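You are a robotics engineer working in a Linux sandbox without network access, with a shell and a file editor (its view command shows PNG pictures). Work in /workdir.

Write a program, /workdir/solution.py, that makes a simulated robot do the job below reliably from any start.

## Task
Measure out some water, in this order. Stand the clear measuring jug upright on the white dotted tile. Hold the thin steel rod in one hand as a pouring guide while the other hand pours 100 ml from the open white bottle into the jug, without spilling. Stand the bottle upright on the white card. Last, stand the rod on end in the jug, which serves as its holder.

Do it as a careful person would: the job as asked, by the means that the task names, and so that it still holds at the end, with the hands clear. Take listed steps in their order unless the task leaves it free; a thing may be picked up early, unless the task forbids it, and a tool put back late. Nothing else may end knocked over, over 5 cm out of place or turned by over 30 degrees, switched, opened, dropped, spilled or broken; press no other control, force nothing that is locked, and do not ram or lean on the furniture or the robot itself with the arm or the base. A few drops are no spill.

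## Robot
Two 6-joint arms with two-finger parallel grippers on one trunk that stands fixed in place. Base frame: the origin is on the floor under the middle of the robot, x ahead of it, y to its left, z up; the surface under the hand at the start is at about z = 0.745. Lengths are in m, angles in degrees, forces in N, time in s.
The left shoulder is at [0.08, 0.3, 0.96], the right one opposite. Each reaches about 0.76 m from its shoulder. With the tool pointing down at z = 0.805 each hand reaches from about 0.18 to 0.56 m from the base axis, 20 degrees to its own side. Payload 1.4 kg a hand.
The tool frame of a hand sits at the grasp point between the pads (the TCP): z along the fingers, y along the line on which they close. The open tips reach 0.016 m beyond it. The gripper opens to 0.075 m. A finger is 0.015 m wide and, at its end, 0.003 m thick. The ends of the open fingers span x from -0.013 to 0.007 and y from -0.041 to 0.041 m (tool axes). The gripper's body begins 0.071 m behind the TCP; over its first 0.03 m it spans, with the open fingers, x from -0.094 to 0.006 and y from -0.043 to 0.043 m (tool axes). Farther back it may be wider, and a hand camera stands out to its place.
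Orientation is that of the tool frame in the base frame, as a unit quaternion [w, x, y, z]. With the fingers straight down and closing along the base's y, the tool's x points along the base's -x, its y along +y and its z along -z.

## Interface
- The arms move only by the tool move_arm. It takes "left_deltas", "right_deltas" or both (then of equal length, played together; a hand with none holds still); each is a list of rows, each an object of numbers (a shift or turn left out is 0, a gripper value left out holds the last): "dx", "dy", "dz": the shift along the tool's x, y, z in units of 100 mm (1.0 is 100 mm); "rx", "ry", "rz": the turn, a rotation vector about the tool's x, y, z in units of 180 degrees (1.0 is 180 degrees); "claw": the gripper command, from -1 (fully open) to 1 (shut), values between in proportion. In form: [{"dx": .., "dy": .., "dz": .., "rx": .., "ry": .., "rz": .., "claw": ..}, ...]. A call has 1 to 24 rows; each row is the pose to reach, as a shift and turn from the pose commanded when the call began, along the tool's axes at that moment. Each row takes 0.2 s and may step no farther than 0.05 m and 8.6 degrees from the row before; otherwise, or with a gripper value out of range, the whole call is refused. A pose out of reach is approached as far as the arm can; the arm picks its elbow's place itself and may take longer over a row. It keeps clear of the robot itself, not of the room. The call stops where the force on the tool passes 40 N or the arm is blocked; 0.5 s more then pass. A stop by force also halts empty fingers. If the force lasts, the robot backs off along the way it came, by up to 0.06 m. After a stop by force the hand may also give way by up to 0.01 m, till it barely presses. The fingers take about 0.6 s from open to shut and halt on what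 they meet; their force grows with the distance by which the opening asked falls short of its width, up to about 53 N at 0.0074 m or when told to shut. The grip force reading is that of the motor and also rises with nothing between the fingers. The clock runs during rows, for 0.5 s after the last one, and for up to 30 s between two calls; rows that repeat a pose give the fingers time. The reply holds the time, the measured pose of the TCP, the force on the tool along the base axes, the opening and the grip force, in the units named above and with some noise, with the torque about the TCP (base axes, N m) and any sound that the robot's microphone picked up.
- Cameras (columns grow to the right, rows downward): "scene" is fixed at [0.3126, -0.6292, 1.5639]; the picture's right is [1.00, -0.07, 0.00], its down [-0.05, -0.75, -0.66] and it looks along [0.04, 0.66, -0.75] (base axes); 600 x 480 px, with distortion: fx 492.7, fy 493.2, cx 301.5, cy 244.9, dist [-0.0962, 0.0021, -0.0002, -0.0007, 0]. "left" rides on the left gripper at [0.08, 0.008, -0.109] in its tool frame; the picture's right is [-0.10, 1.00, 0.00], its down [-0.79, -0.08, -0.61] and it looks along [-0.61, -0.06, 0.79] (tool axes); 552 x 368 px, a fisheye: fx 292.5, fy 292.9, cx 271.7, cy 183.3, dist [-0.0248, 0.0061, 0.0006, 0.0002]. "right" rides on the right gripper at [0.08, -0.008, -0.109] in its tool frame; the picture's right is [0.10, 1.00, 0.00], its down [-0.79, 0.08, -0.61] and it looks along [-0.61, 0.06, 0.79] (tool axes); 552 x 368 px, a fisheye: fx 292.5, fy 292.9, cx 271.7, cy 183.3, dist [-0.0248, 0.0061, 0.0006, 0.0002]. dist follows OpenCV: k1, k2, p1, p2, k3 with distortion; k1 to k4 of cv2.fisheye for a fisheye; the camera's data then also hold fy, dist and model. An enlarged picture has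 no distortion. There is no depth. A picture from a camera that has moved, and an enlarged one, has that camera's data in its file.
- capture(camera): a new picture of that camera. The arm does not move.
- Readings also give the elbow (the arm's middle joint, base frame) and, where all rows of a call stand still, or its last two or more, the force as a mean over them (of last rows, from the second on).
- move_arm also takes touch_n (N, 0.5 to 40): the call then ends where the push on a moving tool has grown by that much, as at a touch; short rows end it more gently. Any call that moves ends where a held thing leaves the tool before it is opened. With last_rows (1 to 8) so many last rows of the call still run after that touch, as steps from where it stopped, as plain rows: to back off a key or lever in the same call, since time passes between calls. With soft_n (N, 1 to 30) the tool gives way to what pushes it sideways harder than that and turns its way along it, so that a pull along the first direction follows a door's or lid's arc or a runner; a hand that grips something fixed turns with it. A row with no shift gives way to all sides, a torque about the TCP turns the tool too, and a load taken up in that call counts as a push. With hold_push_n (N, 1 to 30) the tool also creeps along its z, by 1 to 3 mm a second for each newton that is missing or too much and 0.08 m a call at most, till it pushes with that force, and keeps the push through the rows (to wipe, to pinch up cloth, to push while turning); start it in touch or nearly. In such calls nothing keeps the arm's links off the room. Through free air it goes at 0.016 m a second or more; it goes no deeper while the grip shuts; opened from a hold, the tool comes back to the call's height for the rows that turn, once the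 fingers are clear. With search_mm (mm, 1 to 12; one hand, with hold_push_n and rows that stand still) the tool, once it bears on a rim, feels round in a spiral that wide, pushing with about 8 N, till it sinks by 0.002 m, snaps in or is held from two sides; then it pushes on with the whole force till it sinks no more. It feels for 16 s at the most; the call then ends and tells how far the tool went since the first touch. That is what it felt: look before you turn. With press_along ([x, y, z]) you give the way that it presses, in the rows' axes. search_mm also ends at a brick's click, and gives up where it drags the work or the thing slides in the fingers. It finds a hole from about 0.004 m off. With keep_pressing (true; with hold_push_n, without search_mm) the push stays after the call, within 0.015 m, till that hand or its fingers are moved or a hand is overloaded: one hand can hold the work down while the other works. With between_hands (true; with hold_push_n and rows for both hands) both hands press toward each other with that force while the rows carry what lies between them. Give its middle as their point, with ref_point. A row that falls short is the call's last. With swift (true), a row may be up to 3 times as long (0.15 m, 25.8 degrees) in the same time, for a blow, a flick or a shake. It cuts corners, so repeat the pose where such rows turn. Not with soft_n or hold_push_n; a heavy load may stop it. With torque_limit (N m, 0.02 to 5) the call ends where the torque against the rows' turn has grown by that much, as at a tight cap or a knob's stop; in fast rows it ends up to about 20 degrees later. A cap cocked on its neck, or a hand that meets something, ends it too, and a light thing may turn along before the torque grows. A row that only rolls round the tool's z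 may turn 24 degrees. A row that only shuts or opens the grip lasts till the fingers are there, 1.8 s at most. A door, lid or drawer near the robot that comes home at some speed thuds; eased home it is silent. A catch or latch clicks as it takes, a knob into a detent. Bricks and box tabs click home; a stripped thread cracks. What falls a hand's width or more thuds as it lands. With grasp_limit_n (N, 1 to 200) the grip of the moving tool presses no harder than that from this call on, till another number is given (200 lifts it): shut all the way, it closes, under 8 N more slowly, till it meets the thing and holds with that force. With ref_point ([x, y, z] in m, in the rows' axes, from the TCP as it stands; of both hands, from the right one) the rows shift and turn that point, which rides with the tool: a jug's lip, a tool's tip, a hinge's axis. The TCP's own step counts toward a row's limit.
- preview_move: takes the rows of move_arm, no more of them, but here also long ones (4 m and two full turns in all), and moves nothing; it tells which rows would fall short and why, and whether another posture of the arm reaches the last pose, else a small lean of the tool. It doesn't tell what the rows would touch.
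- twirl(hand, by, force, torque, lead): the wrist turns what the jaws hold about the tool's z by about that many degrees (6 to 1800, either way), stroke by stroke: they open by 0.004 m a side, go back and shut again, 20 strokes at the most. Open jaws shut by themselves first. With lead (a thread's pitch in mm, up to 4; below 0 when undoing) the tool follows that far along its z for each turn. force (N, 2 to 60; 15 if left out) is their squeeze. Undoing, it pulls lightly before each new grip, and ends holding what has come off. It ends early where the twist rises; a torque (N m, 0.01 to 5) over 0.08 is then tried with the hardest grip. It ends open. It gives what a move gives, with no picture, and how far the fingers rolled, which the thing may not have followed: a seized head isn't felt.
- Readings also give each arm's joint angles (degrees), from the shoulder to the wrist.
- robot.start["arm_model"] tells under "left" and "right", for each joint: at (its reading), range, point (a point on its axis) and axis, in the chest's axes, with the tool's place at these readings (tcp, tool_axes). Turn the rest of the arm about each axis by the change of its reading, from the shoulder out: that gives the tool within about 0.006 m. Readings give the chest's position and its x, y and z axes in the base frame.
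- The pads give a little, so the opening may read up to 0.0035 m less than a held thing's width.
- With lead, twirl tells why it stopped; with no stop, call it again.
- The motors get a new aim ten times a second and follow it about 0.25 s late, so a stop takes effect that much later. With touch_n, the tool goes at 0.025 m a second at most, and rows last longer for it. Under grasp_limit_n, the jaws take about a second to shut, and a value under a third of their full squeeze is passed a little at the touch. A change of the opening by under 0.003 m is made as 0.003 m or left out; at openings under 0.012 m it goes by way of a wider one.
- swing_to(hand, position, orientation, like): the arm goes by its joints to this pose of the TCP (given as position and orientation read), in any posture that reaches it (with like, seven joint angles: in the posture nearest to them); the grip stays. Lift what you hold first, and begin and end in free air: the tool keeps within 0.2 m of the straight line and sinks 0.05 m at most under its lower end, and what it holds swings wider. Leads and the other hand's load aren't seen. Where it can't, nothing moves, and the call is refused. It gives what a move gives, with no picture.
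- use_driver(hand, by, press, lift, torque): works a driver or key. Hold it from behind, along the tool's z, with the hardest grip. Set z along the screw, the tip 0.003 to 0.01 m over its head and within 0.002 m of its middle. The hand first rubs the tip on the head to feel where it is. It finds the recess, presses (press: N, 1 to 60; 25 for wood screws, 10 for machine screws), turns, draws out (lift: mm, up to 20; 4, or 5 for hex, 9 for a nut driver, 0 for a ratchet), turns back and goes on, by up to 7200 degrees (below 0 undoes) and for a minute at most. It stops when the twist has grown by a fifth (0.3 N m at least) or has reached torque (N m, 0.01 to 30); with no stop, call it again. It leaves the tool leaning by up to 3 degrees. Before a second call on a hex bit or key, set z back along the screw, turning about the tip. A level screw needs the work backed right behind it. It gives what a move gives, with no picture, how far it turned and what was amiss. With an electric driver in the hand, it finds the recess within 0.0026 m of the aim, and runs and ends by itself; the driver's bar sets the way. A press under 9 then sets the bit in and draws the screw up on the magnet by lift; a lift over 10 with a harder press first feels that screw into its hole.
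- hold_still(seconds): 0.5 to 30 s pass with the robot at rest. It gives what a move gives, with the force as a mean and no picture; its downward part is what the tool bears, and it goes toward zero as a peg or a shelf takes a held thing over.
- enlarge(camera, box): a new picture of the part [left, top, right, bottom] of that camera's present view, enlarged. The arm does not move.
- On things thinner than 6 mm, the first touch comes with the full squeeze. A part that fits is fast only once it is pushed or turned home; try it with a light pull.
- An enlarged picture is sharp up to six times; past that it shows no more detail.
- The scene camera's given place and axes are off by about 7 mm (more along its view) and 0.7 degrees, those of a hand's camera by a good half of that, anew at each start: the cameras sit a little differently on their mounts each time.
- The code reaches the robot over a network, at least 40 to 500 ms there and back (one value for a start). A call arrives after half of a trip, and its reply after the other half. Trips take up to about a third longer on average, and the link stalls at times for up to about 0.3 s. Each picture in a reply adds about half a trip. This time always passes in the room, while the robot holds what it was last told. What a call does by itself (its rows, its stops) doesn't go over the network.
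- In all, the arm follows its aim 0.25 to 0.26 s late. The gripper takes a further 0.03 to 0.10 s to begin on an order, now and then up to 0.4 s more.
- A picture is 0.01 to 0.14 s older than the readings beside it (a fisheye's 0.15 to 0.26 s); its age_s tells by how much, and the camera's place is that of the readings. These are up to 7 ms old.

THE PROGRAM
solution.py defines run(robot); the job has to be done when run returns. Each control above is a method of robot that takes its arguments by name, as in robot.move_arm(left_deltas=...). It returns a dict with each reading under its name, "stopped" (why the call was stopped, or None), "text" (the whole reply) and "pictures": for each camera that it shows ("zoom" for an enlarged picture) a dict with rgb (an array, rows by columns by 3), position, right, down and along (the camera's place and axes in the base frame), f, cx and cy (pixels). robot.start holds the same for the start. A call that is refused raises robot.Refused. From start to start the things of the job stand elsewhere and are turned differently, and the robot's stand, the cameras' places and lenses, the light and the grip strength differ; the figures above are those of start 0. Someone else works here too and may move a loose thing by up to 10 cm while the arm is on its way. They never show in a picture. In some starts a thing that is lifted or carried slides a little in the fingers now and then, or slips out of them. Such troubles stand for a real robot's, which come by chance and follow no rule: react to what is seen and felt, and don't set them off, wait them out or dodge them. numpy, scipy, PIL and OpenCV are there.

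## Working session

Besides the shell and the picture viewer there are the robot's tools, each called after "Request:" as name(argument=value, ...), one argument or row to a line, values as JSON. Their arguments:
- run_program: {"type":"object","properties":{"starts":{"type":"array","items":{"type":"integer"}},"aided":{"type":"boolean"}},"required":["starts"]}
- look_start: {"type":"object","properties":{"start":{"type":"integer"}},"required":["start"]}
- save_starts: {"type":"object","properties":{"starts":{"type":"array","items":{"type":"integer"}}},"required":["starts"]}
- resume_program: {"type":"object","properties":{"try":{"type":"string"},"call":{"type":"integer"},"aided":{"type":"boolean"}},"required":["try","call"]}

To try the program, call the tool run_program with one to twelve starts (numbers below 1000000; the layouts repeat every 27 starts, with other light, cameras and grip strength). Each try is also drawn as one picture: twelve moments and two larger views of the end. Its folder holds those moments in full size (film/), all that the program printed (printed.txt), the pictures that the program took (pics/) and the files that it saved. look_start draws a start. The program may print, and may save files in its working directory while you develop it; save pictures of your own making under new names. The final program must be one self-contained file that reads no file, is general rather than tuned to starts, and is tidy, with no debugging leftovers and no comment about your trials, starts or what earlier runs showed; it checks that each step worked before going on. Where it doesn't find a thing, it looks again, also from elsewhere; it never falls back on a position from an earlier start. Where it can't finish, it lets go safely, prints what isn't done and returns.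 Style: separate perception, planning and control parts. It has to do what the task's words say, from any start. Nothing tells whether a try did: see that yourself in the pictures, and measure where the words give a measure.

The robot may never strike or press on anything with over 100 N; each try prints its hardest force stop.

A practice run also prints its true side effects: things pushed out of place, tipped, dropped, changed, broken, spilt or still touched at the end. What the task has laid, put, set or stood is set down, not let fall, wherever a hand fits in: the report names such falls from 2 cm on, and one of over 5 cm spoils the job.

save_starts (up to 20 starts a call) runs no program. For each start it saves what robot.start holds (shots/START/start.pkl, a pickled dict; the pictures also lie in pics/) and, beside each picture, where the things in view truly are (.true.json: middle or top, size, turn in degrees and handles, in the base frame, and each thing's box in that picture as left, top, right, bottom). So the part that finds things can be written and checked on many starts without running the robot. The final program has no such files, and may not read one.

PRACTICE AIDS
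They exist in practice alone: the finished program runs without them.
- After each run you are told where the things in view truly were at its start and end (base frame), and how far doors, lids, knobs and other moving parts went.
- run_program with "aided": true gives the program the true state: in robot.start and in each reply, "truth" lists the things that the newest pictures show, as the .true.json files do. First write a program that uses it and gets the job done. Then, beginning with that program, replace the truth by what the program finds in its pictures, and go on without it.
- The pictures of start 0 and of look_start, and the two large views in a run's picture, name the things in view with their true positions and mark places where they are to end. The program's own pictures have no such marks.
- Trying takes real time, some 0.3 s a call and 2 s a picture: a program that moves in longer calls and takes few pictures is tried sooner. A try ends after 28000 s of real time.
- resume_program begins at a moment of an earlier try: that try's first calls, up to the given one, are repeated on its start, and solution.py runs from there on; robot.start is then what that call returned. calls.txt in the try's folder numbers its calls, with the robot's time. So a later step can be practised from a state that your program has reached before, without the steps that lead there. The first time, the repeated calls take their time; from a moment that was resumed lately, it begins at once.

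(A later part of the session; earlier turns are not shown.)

```bash
cd /workdir && cat src/50_control.py src/54_cell.py
```

```text
# ======================================================================================
# Control
# ======================================================================================

MAX_ROWS = 24
JOINT_LAG = rad([0.16, 0.36, 0.34, 0.25, 0.28, 0.22])  # how far friction makes a moving joint trail


class Link:
    """The robot's calls, and its newest readings."""

    def __init__(self, robot):
        self.robot, self.readings = robot, robot.start
        self.on_stop = []

    def call(self, name, **arguments):
        try:
            reply = getattr(self.robot, name)(**arguments)
        except self.robot.Refused as refusal:
            raise Trouble(f"the robot refused {name}: {refusal}") from None
        if "left_position" in reply:
            self.readings = reply
        if reply.get("stopped"):
            self.readings = self.robot.hold_still(seconds=0.5)
            for notify in self.on_stop:
                notify(reply["stopped"])
            raise Trouble(f"{name} {reply['stopped']}")
        return reply

    def wait(self, seconds):
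        self.call("hold_still", seconds=seconds)


class Arm:
    """Moves one arm to true poses, and takes pictures with its camera."""

    def __init__(self, link, name):
        self.link, self.name = link, name
        picture = link.call("capture", camera=name)["pictures"][name]
        self.model = ArmModel(name, inverse(self.read_pose()) @ camera_pose(picture))
        self.held, self.in_hand = None, None  # what the hand holds, and that thing's pose in the tool frame
        self.slipped = False
        self.start_afresh()
        link.on_stop.append(self.note_stop)

    def note_stop(self, reason):
        if f"{self.name} hand" in reason or not any(f"{name} hand" in reason for name in SIDES):
            self.slipped |= "left the tool" in reason
            self.start_afresh()

    def start_afresh(self):
        self.command = self.read_pose()
        self.trim = np.zeros(6)  # added to the joint angles to work off what friction and load leave
        self.drift = np.zeros(6)  # the way in which each joint last moved, from -1 to 1

    def reading(self, what):
        return self.link.readings[f"{self.name}_{what}"]

    def read_pose(self):
        pose = shift(self.reading("position"))
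        pose[:3, :3] = Rotation.from_quat(np.roll(self.reading("orientation"), -1)).as_matrix()
        return pose

    @property
    def gap(self):
        return self.reading("finger_gap")

    @property
    def joints(self):
        return self.model.true_joints(self.read_pose())

    @property
    def pose(self):
        return self.model.tool(self.joints)

    @property
    def wanted(self):
        """The joint angles that the present command is meant to give."""
        return self.model.true_joints(self.command) - self.trim - self.drift * JOINT_LAG

    @property
    def aim(self):
        return self.model.tool(self.wanted)

    def has(self, name):
        """Whether the fingers are closed to the width of this thing."""
        return not self.slipped and -0.005 < self.gap - WIDTH[name] < 0.006

    def balls(self):
        load = [placed(self.in_hand, BALLS[self.held])] if self.held else []
        return np.vstack([hand_balls(self.gap), *load])

    def send(self, commands, gap=None, **options):
        """Play commanded poses, one a row."""
        for first in range(0, len(commands), MAX_ROWS):
            part = commands[first:first + MAX_ROWS]
            steps = inverse(self.command) @ part
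            values = np.c_[steps[:, :3, 3] * 10, rotation_vector(steps) / math.pi]
            rows = [dict(zip(("dx", "dy", "dz", "rx", "ry", "rz"), map(float, row))) for row in values]
            if gap is not None:
                rows[0]["claw"] = float(np.clip(1 - 2 * gap / FULL_GAP, -1, 1))
            self.link.call("move_arm", **{f"{self.name}_deltas": rows}, **options)
            self.command = part[-1]

    def follow(self, postures, step, swing, trim=None):
        """Pass through closely spaced joint postures, at no more than this step and swing a row."""
        trim = self.trim if trim is None else trim
        aims = np.vstack([self.wanted + self.trim, postures + trim])
        tools = self.model.tool(aims)
        spin, way = difference(tools[1:], tools[:-1])
        effort = np.max([norm(way) / step, norm(spin) / swing, np.abs(np.diff(aims, axis=0)).max(1) / rad(9)], 0)
        progress = np.r_[0, np.cumsum(effort + 1e-9)]
        count = math.ceil(progress[-1])
        # Half steps at both ends make for a soft start and stop, and a last row of rest for sharp pictures.
        marks = np.r_[0, (np.arange(count) + 0.5) / count, 1, 1] * progress[-1]
        aims = np.stack([np.interp(marks, progress, angles) for angles in aims.T], 1)
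        drifts = [self.drift]
        for move in np.diff(aims, axis=0):
            drifts.append(np.clip(drifts[-1] + move / rad(0.12), -1, 1))
        self.send(self.model.read_tool(aims + np.array(drifts) * JOINT_LAG)[1:])
        self.trim, self.drift = trim, drifts[-1]

    def travel(self, route):
        """Go through free air by way of these joint postures."""
        corners = [self.wanted, *route]
        postures = np.vstack([np.linspace(a, b, int(np.abs(b - a).max() / 0.02) + 2)[1:]
                              for a, b in zip(corners, corners[1:])])
        self.follow(postures, 0.034, rad(6.2), np.zeros(6))

    def glide(self, *poses, step=0.02, swing=rad(5)):
        """Take the tool along straight lines through these true poses."""
        postures = self.model.solve(polyline([self.aim, *poses]))
        if not np.isfinite(postures).all():
            raise Trouble(f"a pose is out of the {self.name} arm's reach")
        self.follow(postures, step, swing)

    def settle(self, tolerance=0.0012, tries=4):
        """Work off the lag that friction and load leave."""
        wanted = self.wanted
        for _ in range(tries):
            spin, way = difference(self.model.tool(wanted), self.pose)
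            if norm(way) < tolerance and norm(spin) < 8 * tolerance:
                return
            self.follow(wanted[None], 0.01, rad(3), np.clip(self.trim + 0.8 * (wanted - self.joints), -0.05, 0.05))

    def grip(self, gap, force=200):
        self.send(np.array([self.command] * 3), gap, grasp_limit_n=force)

    def look(self):
        for _ in range(3):
            picture = self.link.call("capture", camera=self.name)["pictures"][self.name]
            view = View(picture, self.model, self.gap)
            if norm(view.read_tool[:3, 3] - self.reading("position")) < 0.001:
                break
            self.link.wait(0.5)
        return view

    def zoom(self, wide, points):
        picture = self.link.call("enlarge", camera=self.name, box=wide.box_round(points))["pictures"]["zoom"]
        return View(picture, self.model, self.gap)


# ======================================================================================
# Control: both arms at the bench
# ======================================================================================

LIGHT_GRIP = 1.5  # newtons; a rod held like this swings by its own weight


class Cell:
    """Moves the arms among the things, and keeps track of where these are."""

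    def __init__(self, robot):
        self.link = Link(robot)
        self.link.wait(0.5)
        self.arms = [Arm(self.link, name) for name in SIDES]
        self.left, self.right = self.arms
        self.scene = Scene()
        self.taken_from = {}
        self.aloft = False

    def other(self, arm):
        return self.right if arm is self.left else self.left

    def free_arms(self):
        return [arm for arm in self.arms if not arm.held]

    def body(self, arm):
        return Space(arm.model, arm.balls(), []).as_obstacle(arm.joints)

    def space(self, arm, without=(), high=False, alone=False):
        """The arm's free space; high keeps it above anything that may stand on the bench."""
        more = [block([0.15, -0.5, 0], [2, 0.55, BENCH + BOTTLE_HEIGHT + 0.005])] * high + [self.body(self.other(arm))] * (not alone)
        return Space(arm.model, arm.balls(), obstacles(self.scene, without) + more)

    def go(self, arm, posture, **how):
        for margin in (0.035, 0.02, 0.008):
            route = self.space(arm, **how).route(arm.joints, posture, margin)
            if route:
                return arm.travel(route)
        raise Trouble(f"the {arm.name} arm finds no way")

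    def park_pose(self, arm):
        side = SIDES[arm.name]
        return tool_pose([0.27, 0.33 * side, 1.0], -rad(20) * side, rad(78))

    def park(self, arm):
        if not arm.held:
            self.go(arm, arm.model.solve(self.park_pose(arm)))

    def lift_off(self):
        """Take the hands up from where they start: the left one under the cupboard, the right one over the bottle."""
        pose = self.left.pose
        pose[0, 3] = min(pose[0, 3], 0.28)
        self.left.glide(pose, self.park_pose(self.left))
        pose = self.right.pose
        pose[0, 3], pose[2, 3] = min(pose[0, 3], 0.48), 0.93
        self.right.glide(pose, tool_pose([pose[0, 3], -0.32, 1.0], 0, rad(75)), self.park_pose(self.right))
        self.aloft = True

    # ---------------------------------------------------------------- looking

    def viewpoints(self, arm, target, radius, distances, name=None, high=False, elevations=(35, 88)):
        """Postures from which the arm's camera has a clear view of a ball round the target."""
        space = self.space(arm, high=high)
        postures = space.viewpoints(target, radius, distances, rad(elevations))
        if len(postures):
            eyes = (arm.model.tool(postures) @ arm.model.mount)[:, :3, 3]
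            blockers = self.space(arm, [name, "tile", "jug"]).obstacles[1:]
            seen = in_sight(eyes, ring(target, 0.6 * radius, 6), blockers).sum(1)
            postures = postures[seen >= min(6, np.percentile(seen, 70))]
        return postures

    def survey(self, arms, count=1):
        """Wide views of the whole bench, taken from above all that may stand on it."""
        views = []
        for arm in arms:
            self.park(arm)
            for y in np.array([0.22, 0.02, -0.15])[:2 + (len(arms) == 1)] * SIDES[arm.name]:
                target = np.array([self.scene.bench_edge + 0.22, y, BENCH])
                postures = self.viewpoints(arm, target, 0.1, (0.3, 0.5), high=True)
                for posture in varied(postures, arm.joints, count) if len(postures) else []:
                    self.go(arm, posture, high=True)
                    views.append(arm.look())
            self.park(arm)
        return views

    def observe(self, arm, name, count=2):
        """Wide and enlarged views of a thing from different sides."""
        other = self.other(arm)
        held = other.held == name
        target = middle_of(name, other.pose @ other.in_hand if held else self.scene[name])
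        radius = {"jug": 0.11, "bottle": 0.1}.get(name, 0.085)
        postures = self.viewpoints(arm, target, radius, (0.22, 0.45), name, elevations=(0, 30) if held else (35, 88))
        views = []
        for posture in arm_views(arm.model, postures, arm.joints, target, count):
            self.go(arm, posture)
            wide = arm.look()
            views += [wide, arm.zoom(wide, target + radius * np.vstack([wide.pose[:3, :2].T, -wide.pose[:3, :2].T]))]
        return views

    def sight_tile(self, arm, place, count):
        """Views of the tile from varied postures: the wide ones, and the enlarged ones with the dots' pose."""
        postures = self.viewpoints(arm, place, 0.06, (0.25, 0.42), "tile", high=True)
        views, sightings = [], []
        for posture in varied(postures, arm.joints, count) if len(postures) else []:
            self.go(arm, posture, high=True)
            views.append(arm.look())
            close = arm.zoom(views[-1], ring(place, 0.09))
            dots = find_dots(close, place)
            if dots is not None:
                sightings.append((close, dots))
        return views, sightings

    def search_tile(self, views):
        """Look closely at the white patches in these views. Returns a sighting of the tile's dots, or None."""
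        for place in white_patches(views, self.scene, 3):
            arm = max(self.free_arms(), key=lambda arm: SIDES[arm.name] * place[1])
            sightings = self.sight_tile(arm, place, 1)[1]
            self.park(arm)
            if sightings:
                return sightings[0]
        return None

    def calibrate(self, place):
        """Learn the arms' errors from views of the tile. Returns the wide views taken on the way."""
        views, sightings = [], []
        for arm in self.arms:
            wide, close = self.sight_tile(arm, place, 10)
            self.park(arm)
            if len(close) < 7:
                raise Trouble(f"the {arm.name} camera saw the tile too seldom")
            views, sightings = views + wide, sightings + close
        for _ in range(4):
            dots, misfits = calibrate([arm.model for arm in self.arms], sightings)
            if misfits.max() < 2.5:
                break
            del sightings[misfits.argmax()]
        else:
            raise Trouble("the views of the tile do not agree")
        for view in views + [view for view, _ in sightings]:
            view.locate()
        self.scene.poses["tile"] = tile_from_dots(dots, [view for view, _ in sightings])
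        return views

    def get_bearings(self):
        """Find the bench and the tile, calibrate the arms, and find everything else."""
        if not self.aloft:
            self.lift_off()
        self.scene.poses.clear()
        views = [arm.look() for arm in self.arms]
        self.scene.bench_edge = find_bench_edge(views) or self.scene.bench_edge
        views += self.survey(self.arms)
        sighting = self.search_tile(views) or self.search_tile(self.survey(self.arms, 2))
        if sighting is None:
            raise Trouble("the tile is not to be seen")
        views += self.calibrate(np.array([*sighting[1][:2, 3], TILE_TOP]))
        for view in views:
            view.locate()
        self.scene.bench_edge = find_bench_edge(views) or self.scene.bench_edge
        for name in ("bottle", "card", "rod", "jug"):
            self.search(name, views)
        self.scene.poses["jug"] = jug_turn(views, self.scene["jug"])[0]
        cap = find_cap(views, self.scene)
        if cap is not None:
            self.scene.poses["cap"] = cap

    def search(self, name, views=()):
        """Look for a thing on the whole bench, in these views and if need be in new ones."""
        self.scene.poses.pop(name, None)
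        views = list(views)
        for count in (1, 2, 3, 0):
            pose, match = find(name, views, self.scene) if views else (None, 0)
            if match > GOOD_MATCH[name]:
                self.scene.poses[name] = pose
                return
            if count:
                views = self.survey(self.free_arms(), count)
        raise Trouble(f"the {name} is not to be seen")

    def locate(self, name, arm):
        """Find exactly where a thing is now."""
        for _ in range(4):
            if name not in self.scene.poses:
                self.search(name)
            before, views = self.scene[name], self.observe(arm, name, 3 if name == "jug" else 2)
            pose, match = find(name, views, self.scene) if views else (None, 0)
            if match < GOOD_MATCH[name]:
                del self.scene.poses[name]
                continue
            self.scene.poses[name] = jug_turn(views, pose)[0] if name == "jug" else pose
            if apart(name, pose, before) < 0.025:
                return
        raise Trouble(f"the {name} is not where it seemed to be")

    def locate_tile(self, arm):
        before = self.scene["tile"]
        for _ in range(3):
            for view in self.observe(arm, "tile", 1)[::-1]:
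                dots = find_dots(view, before[:3, 3])
                if dots is not None:
                    self.scene.poses["tile"] = tile_from_dots(dots, [view], before)
                    return
        sighting = self.search_tile(self.survey(self.free_arms()))
        if sighting is None:
            raise Trouble("the tile is not to be seen")
        self.scene.poses["tile"] = tile_from_dots(sighting[1], [sighting[0]])

    # ---------------------------------------------------------------- handling

    def take(self, arm, name, tool, force=200):
        """Grip a thing with the tool at this pose."""
        pose, ready = self.scene[name], arm.model.solve(backed(tool, APPROACH[name]))
        arm.grip(OPENING[name])
        self.go(arm, ready)
        if not still_there(name, [arm.look()], self.scene):
            self.locate(name, arm)
            if apart(name, self.scene[name], pose) > 0.004:
                raise Trouble(f"the {name} is no longer where it was")
            self.go(arm, ready)
        arm.glide(backed(tool, 0.03))
        arm.settle(0.002, 2)
        arm.glide(tool, step=0.008)
        arm.settle()
        self.taken_from[name] = self.scene.poses.pop(name)
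        arm.held, arm.in_hand = name, inverse(tool) @ pose
        arm.grip(0, force)
        if not arm.has(name):
            raise Trouble(f"the fingers did not close on the {name}")

    def check_hold(self, arm, views=()):
        """Make sure that the hand still has its thing, and see how that sits in the fingers. Returns the match."""
        own = arm.look()
        if not arm.has(arm.held):
            raise Trouble(f"the {arm.held} has left the hand")
        in_hand, match = find_in_hand(arm.held, [own, *views], own.tool, arm.in_hand)
        if match > 0.7 * GOOD_MATCH[arm.held]:
            arm.in_hand = in_hand
        return match

    def lift(self, arm):
        arm.glide(raised(arm.aim, CARRY), step=0.01)
        return self.check_hold(arm)

    def carry(self, arm, place):
        """Take the held thing upright to above this place. Returns the pose that it is to have there."""
        plan = plan_set_down(self.space(arm), arm.held, arm.in_hand, arm.aim, place)
        if plan is None:
            raise Trouble(f"there is no way to carry the {arm.held} to its place")
        arm.glide(*plan[2])
        return plan[1] @ arm.in_hand

    def set_down(self, arm, pose, opening=None):
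        """Lower the held thing to where it rests at this pose, and let go of it."""
        tool = pose @ inverse(arm.in_hand)
        arm.glide(raised(tool, 0.008), step=0.012)
        arm.settle()
        arm.glide(raised(tool, -0.002), step=0.003)
        arm.settle(0.0025, 2)
        self.let_go(arm, pose, opening)

    def let_go(self, arm, pose, opening=None):
        """Open the hand and draw it back from its thing, which stays at this pose."""
        name = arm.held
        arm.held, arm.slipped, self.scene.poses[name] = None, False, pose
        arm.grip(opening or OPENING[name])
        away = backed(arm.aim, APPROACH[name])
        arm.glide(away if np.isfinite(arm.model.solve(away)).all() else raised(arm.aim, 0.02))

    def put_back(self, arm):
        """Return the held thing to where it was taken from."""
        pose = self.taken_from[arm.held]
        if arm.held != "rod":
            return self.set_down(arm, self.carry(arm, pose[:3, 3]))
        tools = plan_rod_raising(self.space(arm), pose)
        if tools is None or tilt_of(arm.in_hand) < rad(120):
            self.go(arm, arm.model.solve(raised(pose @ inverse(arm.in_hand), CARRY)))
            return self.set_down(arm, pose)
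        self.go(arm, arm.model.solve(raised(tools[-1], CARRY)))
        arm.glide(tools[-1], step=0.01)
        arm.grip(0, LIGHT_GRIP)
        arm.glide(*tools[::-1], step=0.012, swing=rad(4))
        self.let_go(arm, pose)

    def recover(self):
        """After trouble: see what the hands still hold, and draw back from what they have lost."""
        for arm in self.arms:
            if arm.held and not arm.slipped:
                arm.grip(0)
            if arm.held and not arm.has(arm.held):
                self.let_go(arm, self.scene.landing(arm.held, arm.pose @ arm.in_hand))
            arm.slipped = False
        for arm in self.free_arms():
            self.park(arm)
```

```bash
cd /workdir && cat src/60_task.py dev/rec.py
```

```text
# ======================================================================================
# The job
# ======================================================================================

WANTED = 100.0  # millilitres
READY_TILT = rad(50)  # no water runs yet
TRIES = 5


class Job(Cell):
    def __init__(self, robot):
        super().__init__(robot)
        self.depth = 0.0  # of the water in the jug
        self.tilt = READY_TILT  # the most that the bottle has been tipped
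        self.steps = {self.get_bearings: "finding the things",
                      self.stand_jug: "standing the jug on the tile",
                      self.pour_water: "pouring the water along the rod",
                      self.stand_bottle: "standing the bottle on the card",
                      self.stand_rod: "standing the rod in the jug"}
        self.done = set()

    def work(self):
        """Do the steps in their order, each till it has worked or has gone wrong too often."""
        failures, troubled = dict.fromkeys(self.steps, 0), False
        while len(self.done) < len(self.steps) and max(failures.values()) < TRIES:
            step = next(step for step in self.steps if step not in self.done)
            try:
                if troubled:
                    self.recover()
                troubled = False
                step()
                self.done.add(step)
            except Trouble as trouble:
                print(f"Trouble in {self.steps[step]}: {trouble}.")
                failures[step] += 1
                troubled = True

    def finish(self):
        """Put down whatever is still in hand, and tell what is not done."""
        for arm in self.arms[::-1] * 2:
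            try:
                self.recover()
                if arm.held:
                    self.put_back(arm)
                self.park(arm)
            except Trouble as trouble:
                print(f"Trouble in clearing the {arm.name} hand: {trouble}.")
        for step, words in self.steps.items():
            if step not in self.done:
                print(f"Not done: {words}.")
        print(f"The jug holds about {jug_volume(self.depth):.0f} ml.")

    # ---------------------------------------------------------------- the jug

    def plan_jug(self):
        """The arm that is to move the jug, and its grasp."""
        plans = [(plan_jug_grasp(self.space(arm, ["jug"], alone=True), self.scene["jug"], self.scene.place("tile")), arm)
                 for arm in self.arms]
        plans = [(plan[0] + 0.3 * (arm is self.left), arm, plan[1]) for plan, arm in plans if plan]
        if not plans:
            raise Trouble("neither hand can take the jug to the tile")
        return max(plans, key=lambda plan: plan[0])[1:]

    def take_jug(self):
        if "jug" not in self.scene.poses:
            self.search("jug")
        looker = self.plan_jug()[0]
        self.locate("jug", looker)
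        arm, grasp = self.plan_jug()
        self.park(self.other(arm))
        self.take(arm, "jug", self.scene["jug"] @ grasp)
        self.lift(arm)
        return arm

    def jug_off_tile(self):
        return norm(self.scene.place("jug") - self.scene.place("tile"))

    def stand_jug(self):
        for arm in self.arms:
            if arm.held not in (None, "jug"):
                self.put_back(arm)
                self.park(arm)
        arm = next((arm for arm in self.arms if arm.held), None) or self.take_jug()
        helper, place = self.other(arm), self.scene.place("tile")
        pose = self.carry(arm, place)
        self.locate_tile(helper)
        self.park(helper)
        if norm(self.scene.place("tile") - place) > 0.008:
            raise Trouble("the tile has been moved")
        self.check_hold(arm)
        self.set_down(arm, pose)
        self.locate("jug", arm)
        self.park(arm)
        if self.jug_off_tile() > 0.012:
            raise Trouble("the jug does not stand in the middle of the tile")

    def check_jug(self, arm):
        """Make sure that the jug still stands on the tile."""
        self.locate("jug", arm)
        if self.jug_off_tile() > 0.018:
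            self.done.discard(self.stand_jug)
            raise Trouble("the jug no longer stands on the tile")

    # ---------------------------------------------------------------- the pouring

    def take_rod(self):
        """Pick the rod up so that it points along the fingers."""
        arm = self.left
        for _ in range(3):
            self.locate("rod", arm)
            tools = plan_rod_raising(self.space(arm, ["rod"]), self.scene["rod"])
            if tools is not None:
                break
            self.shift_rod()
        else:
            raise Trouble("there is no room to raise the rod")
        self.take(arm, "rod", tools[0], LIGHT_GRIP)
        arm.in_hand = ROD_IN_LINE
        arm.glide(*tools[1:], step=0.012, swing=rad(4))
        arm.settle(0.002, 2)
        arm.grip(0)
        if self.lift(arm) < GOOD_MATCH["rod"] or tilt_of(arm.in_hand) < rad(160):
            self.put_back(arm)
            raise Trouble("the rod did not swing into line")

    def shift_rod(self):
        arm = self.left
        plan = plan_rod_shift(self.space(arm, ["rod"]), self.scene)
        if plan is None:
            raise Trouble("the rod cannot be picked up")
        pinch, tool, way = plan
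        self.take(arm, "rod", pinch)
        arm.glide(raised(pinch, CARRY), *way)
        self.set_down(arm, raised(tool, 0.002) @ arm.in_hand)

    def holds_rod_in_line(self):
        if self.left.held and tilt_of(self.left.in_hand) < rad(120):
            self.put_back(self.left)
        return bool(self.left.held)

    def plan_pours(self, bottle_in_hand):
        guiding, pouring = (self.space(arm, ["bottle"], alone=True) for arm in self.arms)
        dots = apply(self.scene.dots(), TILE_DOTS)
        dots = dots[norm(dots - self.scene.place("jug")) < 0.04]
        return guided_pours(guiding, pouring, self.scene["jug"], bottle_in_hand, self.left.in_hand, dots)

    def take_bottle(self, to_pour):
        arm = self.right
        self.locate("card", arm)
        self.locate("bottle", arm)
        tools = bottle_grasps(self.space(arm, ["bottle"]), self.scene["bottle"], self.scene.place("card"))
        for ways in (4, 1) if to_pour else (0,):
            for tool in tools:
                if not ways or len(self.plan_pours(inverse(tool) @ self.scene["bottle"])) >= ways:
                    self.take(arm, "bottle", tool)
                    return self.lift(arm)
        raise Trouble("there is no grasp of the bottle that would do")

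    def choose_pour(self):
        """The pour, the pose of the hand with the rod, and the way by which the bottle gets there."""
        left, right = self.left, self.right
        for pour, turned, guide in self.plan_pours(right.in_hand):
            waiting = self.space(left).as_obstacle(left.model.solve(backed(guide, ROD_ENTRY)))
            way = self.space(right, alone=True).with_obstacles(waiting).level_way(right.aim, pour.bottle(0.0) @ inverse(turned))
            if way:
                right.in_hand = turned
                return pour, guide, way
        self.put_back(right)
        raise Trouble("there is no way to pour")

    def line_up(self):
        """Bring the rod into the jug's mouth and the bottle beside the jug. Returns the pour."""
        left, right, jug = self.left, self.right, self.scene["jug"]
        pour, guide, way = self.choose_pour()
        rod, ready = guide @ left.in_hand, left.model.solve(backed(guide, ROD_ENTRY))
        self.go(left, ready)
        if not still_there("jug", [left.look()], self.scene):
            self.check_jug(left)
            if apart("jug", self.scene["jug"], jug) > 0.006:
                raise Trouble("the jug has been moved")
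            self.go(left, ready)
        right.glide(*way)
        self.check_hold(right)
        self.check_hold(left)
        left.glide(rod @ inverse(left.in_hand))
        left.settle()
        return pour

    def tip(self, pour, tilt):
        arm = self.right
        start = tilt_of(arm.aim @ arm.in_hand)
        arm.glide(*pour.bottle(np.linspace(start, tilt, 2 + int(abs(tilt - start) / rad(3)))[1:]) @ inverse(arm.in_hand), swing=rad(3))

    def read_level(self, gauge, picture):
        """Wait till the water in the jug is calm, and note its depth. Returns whether it could be seen."""
        readings = []
        for count in range(14):
            self.link.wait(2)
            reading = gauge.measure(picture())
            if reading is not None:
                readings.append(reading)
                depth = gauge.level(readings, count < 11)
                if depth is not None:
                    self.depth = depth
                    return True
        return False

    def dose(self, pour):
        """Tip the bottle further by portions, which get smaller as the jug fills."""
        left, right = self.left, self.right
        self.tip(pour, READY_TILT)
        right.settle()
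        wide = left.look()
        self.check_hold(right, [wide])

        def picture():
            return left.zoom(wide, ring(self.scene.place("jug"), 0.06))

        gauge = WaterGauge(picture(), self.scene.dots(), self.scene["jug"], self.depth)
        if gauge.usable.sum() < 10:
            raise Trouble("too few of the tile's dots show through the jug")
        self.tilt = max(READY_TILT, self.tilt - rad(3))
        while self.tilt < POUR_TILTS[-1]:
            if not (left.has("rod") and right.has("bottle")):
                raise Trouble("a hand has lost its hold")
            missing = WANTED - jug_volume(self.depth)
            if missing > 2.5:
                self.tilt = tilt_to_pour(self.tilt, np.clip(0.6 * missing, 3, 35))
                self.tip(pour, self.tilt)
                if self.read_level(gauge, picture):
                    continue
            self.tip(pour, self.tilt - rad(10))
            if not self.read_level(gauge, picture):
                raise Trouble("the water's level is not to be seen")
            if jug_volume(self.depth) > WANTED - 4:
                return
        raise Trouble("the bottle has run dry")

    def pour_water(self):
        if not self.holds_rod_in_line():
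            self.take_rod()
        if not self.right.held:
            self.take_bottle(True)
        pour = self.line_up()
        try:
            self.dose(pour)
        finally:
            self.tip(pour, 0.0)
            self.left.glide(backed(self.left.aim, ROD_ENTRY))

    # ---------------------------------------------------------------- the clearing up

    def stand_bottle(self):
        arm = self.right
        if arm.held and not plan_set_down(self.space(arm), "bottle", arm.in_hand, arm.aim, self.scene.place("card")):
            self.put_back(arm)
        if not arm.held:
            self.take_bottle(False)
        pose = self.carry(arm, self.scene.place("card"))
        self.check_hold(arm)
        self.set_down(arm, pose)
        self.locate("bottle", arm)
        self.locate("card", arm)
        if (np.abs(apply(inverse(self.scene["card"]), self.scene.place("bottle"))[:2]) > CARD_HALF - 0.024).any():
            raise Trouble("the bottle does not stand on the card")

    def rod_stands_in_jug(self):
        for arm in self.arms:
            views = self.observe(arm, "jug", 2)
            self.park(arm)
            if views:
                jug = refit("jug", views, self.scene["jug"], 0.005)[0]
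                rod, match = find_rod_in_jug(views, jug, self.scene["rod"])
                if match > GOOD_MATCH["rod"] and norm(rod[:3, 3] - jug[:3, 3]) < JUG_FOOT:
                    self.scene.poses.update(jug=jug, rod=rod)
                    return True
        return False

    def stand_rod(self):
        arm, helper = self.left, self.right
        if not self.holds_rod_in_line():
            if "rod" in self.scene.poses and self.rod_stands_in_jug():
                return
            self.take_rod()
        self.check_jug(helper)
        self.park(helper)
        self.check_hold(arm)
        plan = plan_rod_rest(self.space(arm), self.scene["jug"], arm.in_hand)
        if plan is None:
            raise Trouble("there is no way to stand the rod in the jug")
        above, inside = np.array(plan) @ arm.in_hand
        self.go(arm, arm.model.solve(plan[0]))
        views = self.observe(helper, "rod", 2)
        self.park(helper)
        self.check_hold(arm, views)
        if apart("rod", plan[0] @ arm.in_hand, above) > 0.012:
            raise Trouble("the rod has slid in the fingers")
        arm.glide(above @ inverse(arm.in_hand))
        arm.settle()
        arm.glide(raised(inside, CARRY) @ inverse(arm.in_hand), step=0.012)
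        self.set_down(arm, inside, ROD_RELEASE)
        if not self.rod_stands_in_jug():
            raise Trouble("the rod is not to be seen in the jug")


def run(robot):
    job = Job(robot)
    job.work()
    job.finish()


# ---- dev recorder
import pickle as _pickle, time as _time, os as _os, traceback as _tb
np.set_printoptions(precision=4,suppress=True,linewidth=170)
_REC={'views':[],'calls':0,'truth':None,'tag':'','t':0,'off':np.zeros(3)}
_N=dict(jug='measuring jug',tile='calibration tile',bottle='water bottle',card='index card',rod='extension bar',cap='bottle cap')
_call=Link.call
def _rec_call(self,name,**a):
    _REC['calls']+=1
    r=_call(self,name,**a);_REC['t']=r.get('time',_REC.get('t'))
    if r.get('truth'):
        _REC['truth']={**(_REC['truth'] or {}),**{t['name']:dict(t,call=_REC['calls']) for t in r['truth']}}
    if r.get('stopped'): print('  [stop]',_REC['calls'],name,r['stopped'])
    if 'sound' in r['text'] or 'hear' in r['text']: print('  [sound]',_REC['calls'],[l for l in r['text'].split('\n') if 'sound' in l or 'hear' in l])
    return r
Link.call=_rec_call
_vinit=View.__init__
def _rec_view(self,picture,model,gap):
    _vinit(self,picture,model,gap)
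    p={k:v for k,v in picture.items() if k!='rgb'};p['png']=cv2.imencode('.png',picture['rgb'])[1];j=_REC.get('job')
    self.index=len(_REC['views'])
    _REC['views'].append(dict(picture=p,hand=model.name,gap=gap,errors=model.errors.copy(),mount=model.read_mount,truth=_REC['truth'],call=_REC['calls'],tag=_REC['tag'],t=_REC.get('t'),
        scene=j and dict(j.scene.poses),edge=j and j.scene.bench_edge,held=j and {a.name:(a.held,a.in_hand,a.pose) for a in j.arms}))
View.__init__=_rec_view
def _vs(name,pose):
    "believed middle minus truth (mm), after the gauge offset"
    t=(_REC['truth'] or {}).get(_N[name])
    if not t: return ''
    m=middle_of(name,pose)+(pose[:3,0]*.0143 if name=='jug' else 0)
    yaw=np.degrees(math.atan2(pose[1,2],pose[0,2]) if name=='rod' else yaw_of(pose))
    return f"err {((m-_REC['off']-t['centre'])*1e3).round(0)} yaw {yaw:.0f}/{t['yaw']:.0f} tilt {np.degrees(tilt_of(pose)):.1f}/{t['tilt']}"+('' if t.get('call')==_REC['calls'] else ' (old)')
def _wrap(owner,n,after=None):
    f=getattr(owner,n) if not isinstance(owner,dict) else owner[n]
    def g(*a,**k):
        r=f(*a,**k);after(r,*a);return r
    setattr(owner,n,g) if not isinstance(owner,dict) else owner.__setitem__(n,g)
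def _p(*a): print(f"[{_REC['calls']} t{_REC['t']:.0f} v{len(_REC['views'])-1}]",*a)
_G=globals()
_wrap(_G,'find',lambda r,n,v,s:_p('find',n,len(v),f'{r[1]:.2f}',_vs(n,r[0])))
_wrap(_G,'jug_turn',lambda r,v,p:_p('  turn',f'{r[1]:.2f}',_vs('jug',r[0])))
_wrap(_G,'find_in_hand',lambda r,n,v,tool,g:_p('in hand',n,f'{r[1]:.2f}','change',(difference(r[0],g)[1]*1e3).round(1),np.degrees(difference(r[0],g)[0]).round(1),_vs(n,tool@r[0])))
_wrap(_G,'calibrate',lambda r,m,s:_p('calibrate',len(s),r[1].max().round(1),np.median(r[1]).round(1)))
def _tile(r,*a):
    if _REC['truth'] and not _REC['off'].any(): _REC['off']=np.r_[r[:2,3]-_REC['truth'][_N['tile']]['centre'][:2],0]
    _p('tile',_REC['off'].round(4),_vs('tile',r))
_wrap(_G,'tile_from_dots',_tile)
_wrap(Arm,'grip',lambda r,a,*k:_p('grip',a.name,k,a.gap,a.reading('grip_force'),a.reading('wrist_force')))
_wrap(WaterGauge,'__init__',lambda r,g,*a:_p('gauge usable',g.usable.sum()))
_wrap(WaterGauge,'level',lambda r,g,rd,pat:r is not None and _p('level',f"tilt {np.degrees(tilt_of(_REC['job'].right.aim@_REC['job'].right.in_hand)):.1f}",f'{jug_volume(r):.1f} ml',[f'{jug_volume(d):.1f}/{s*1e3:.3f}' for d,s in rd]))
_wrap(_G,'find_rod_in_jug',lambda r,v,j,g:_p('rod in jug',f'{r[1]:.2f}',_vs('rod',r[0])))
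_wrap(_G,'still_there',lambda r,n,v,s:_p('still there',n,r))
_wrap(_G,'plan_rod_shift',lambda r,*a:_p('rod shift',r is not None))
_wrap(_G,'plan_rod_rest',lambda r,s,j,ih:_p('rod rest',r and np.degrees(tilt_of(np.array(r)@ih)).round()))
_wrap(Job,'choose_pour',lambda r,j:_p('pour',f'bearing {np.degrees(r[0].bearing):.0f} back {r[0].back} slant {np.degrees(tilt_of(r[1]@j.left.in_hand)):.0f}','bottle',np.degrees(tilt_of(j.right.in_hand)).round(),j.right.pose[2,0].round(1)))
for _n in ('get_bearings','stand_jug','take_rod','take_bottle','line_up','dose','stand_bottle','stand_rod'): _wrap(Job,_n,lambda r,j,*a,n=_n:_p('== done',n))
_ginit=Cell.__init__
def _init(self,robot): _ginit(self,robot);_REC['job']=self
Cell.__init__=_init
_run=run
def run(robot):
    t=_time.time()
    if robot.start.get('truth'): _REC['truth']={x['name']:x for x in robot.start['truth']}
    try: _run(robot)
    except Exception: print(_tb.format_exc())
    finally:
        _pickle.dump(_REC['views'],open('views.pkl','wb'));print('real time',round(_time.time()-t),'cpu',round(_time.process_time()),'calls',_REC['calls'],'pictures',len(_REC['views']))
```

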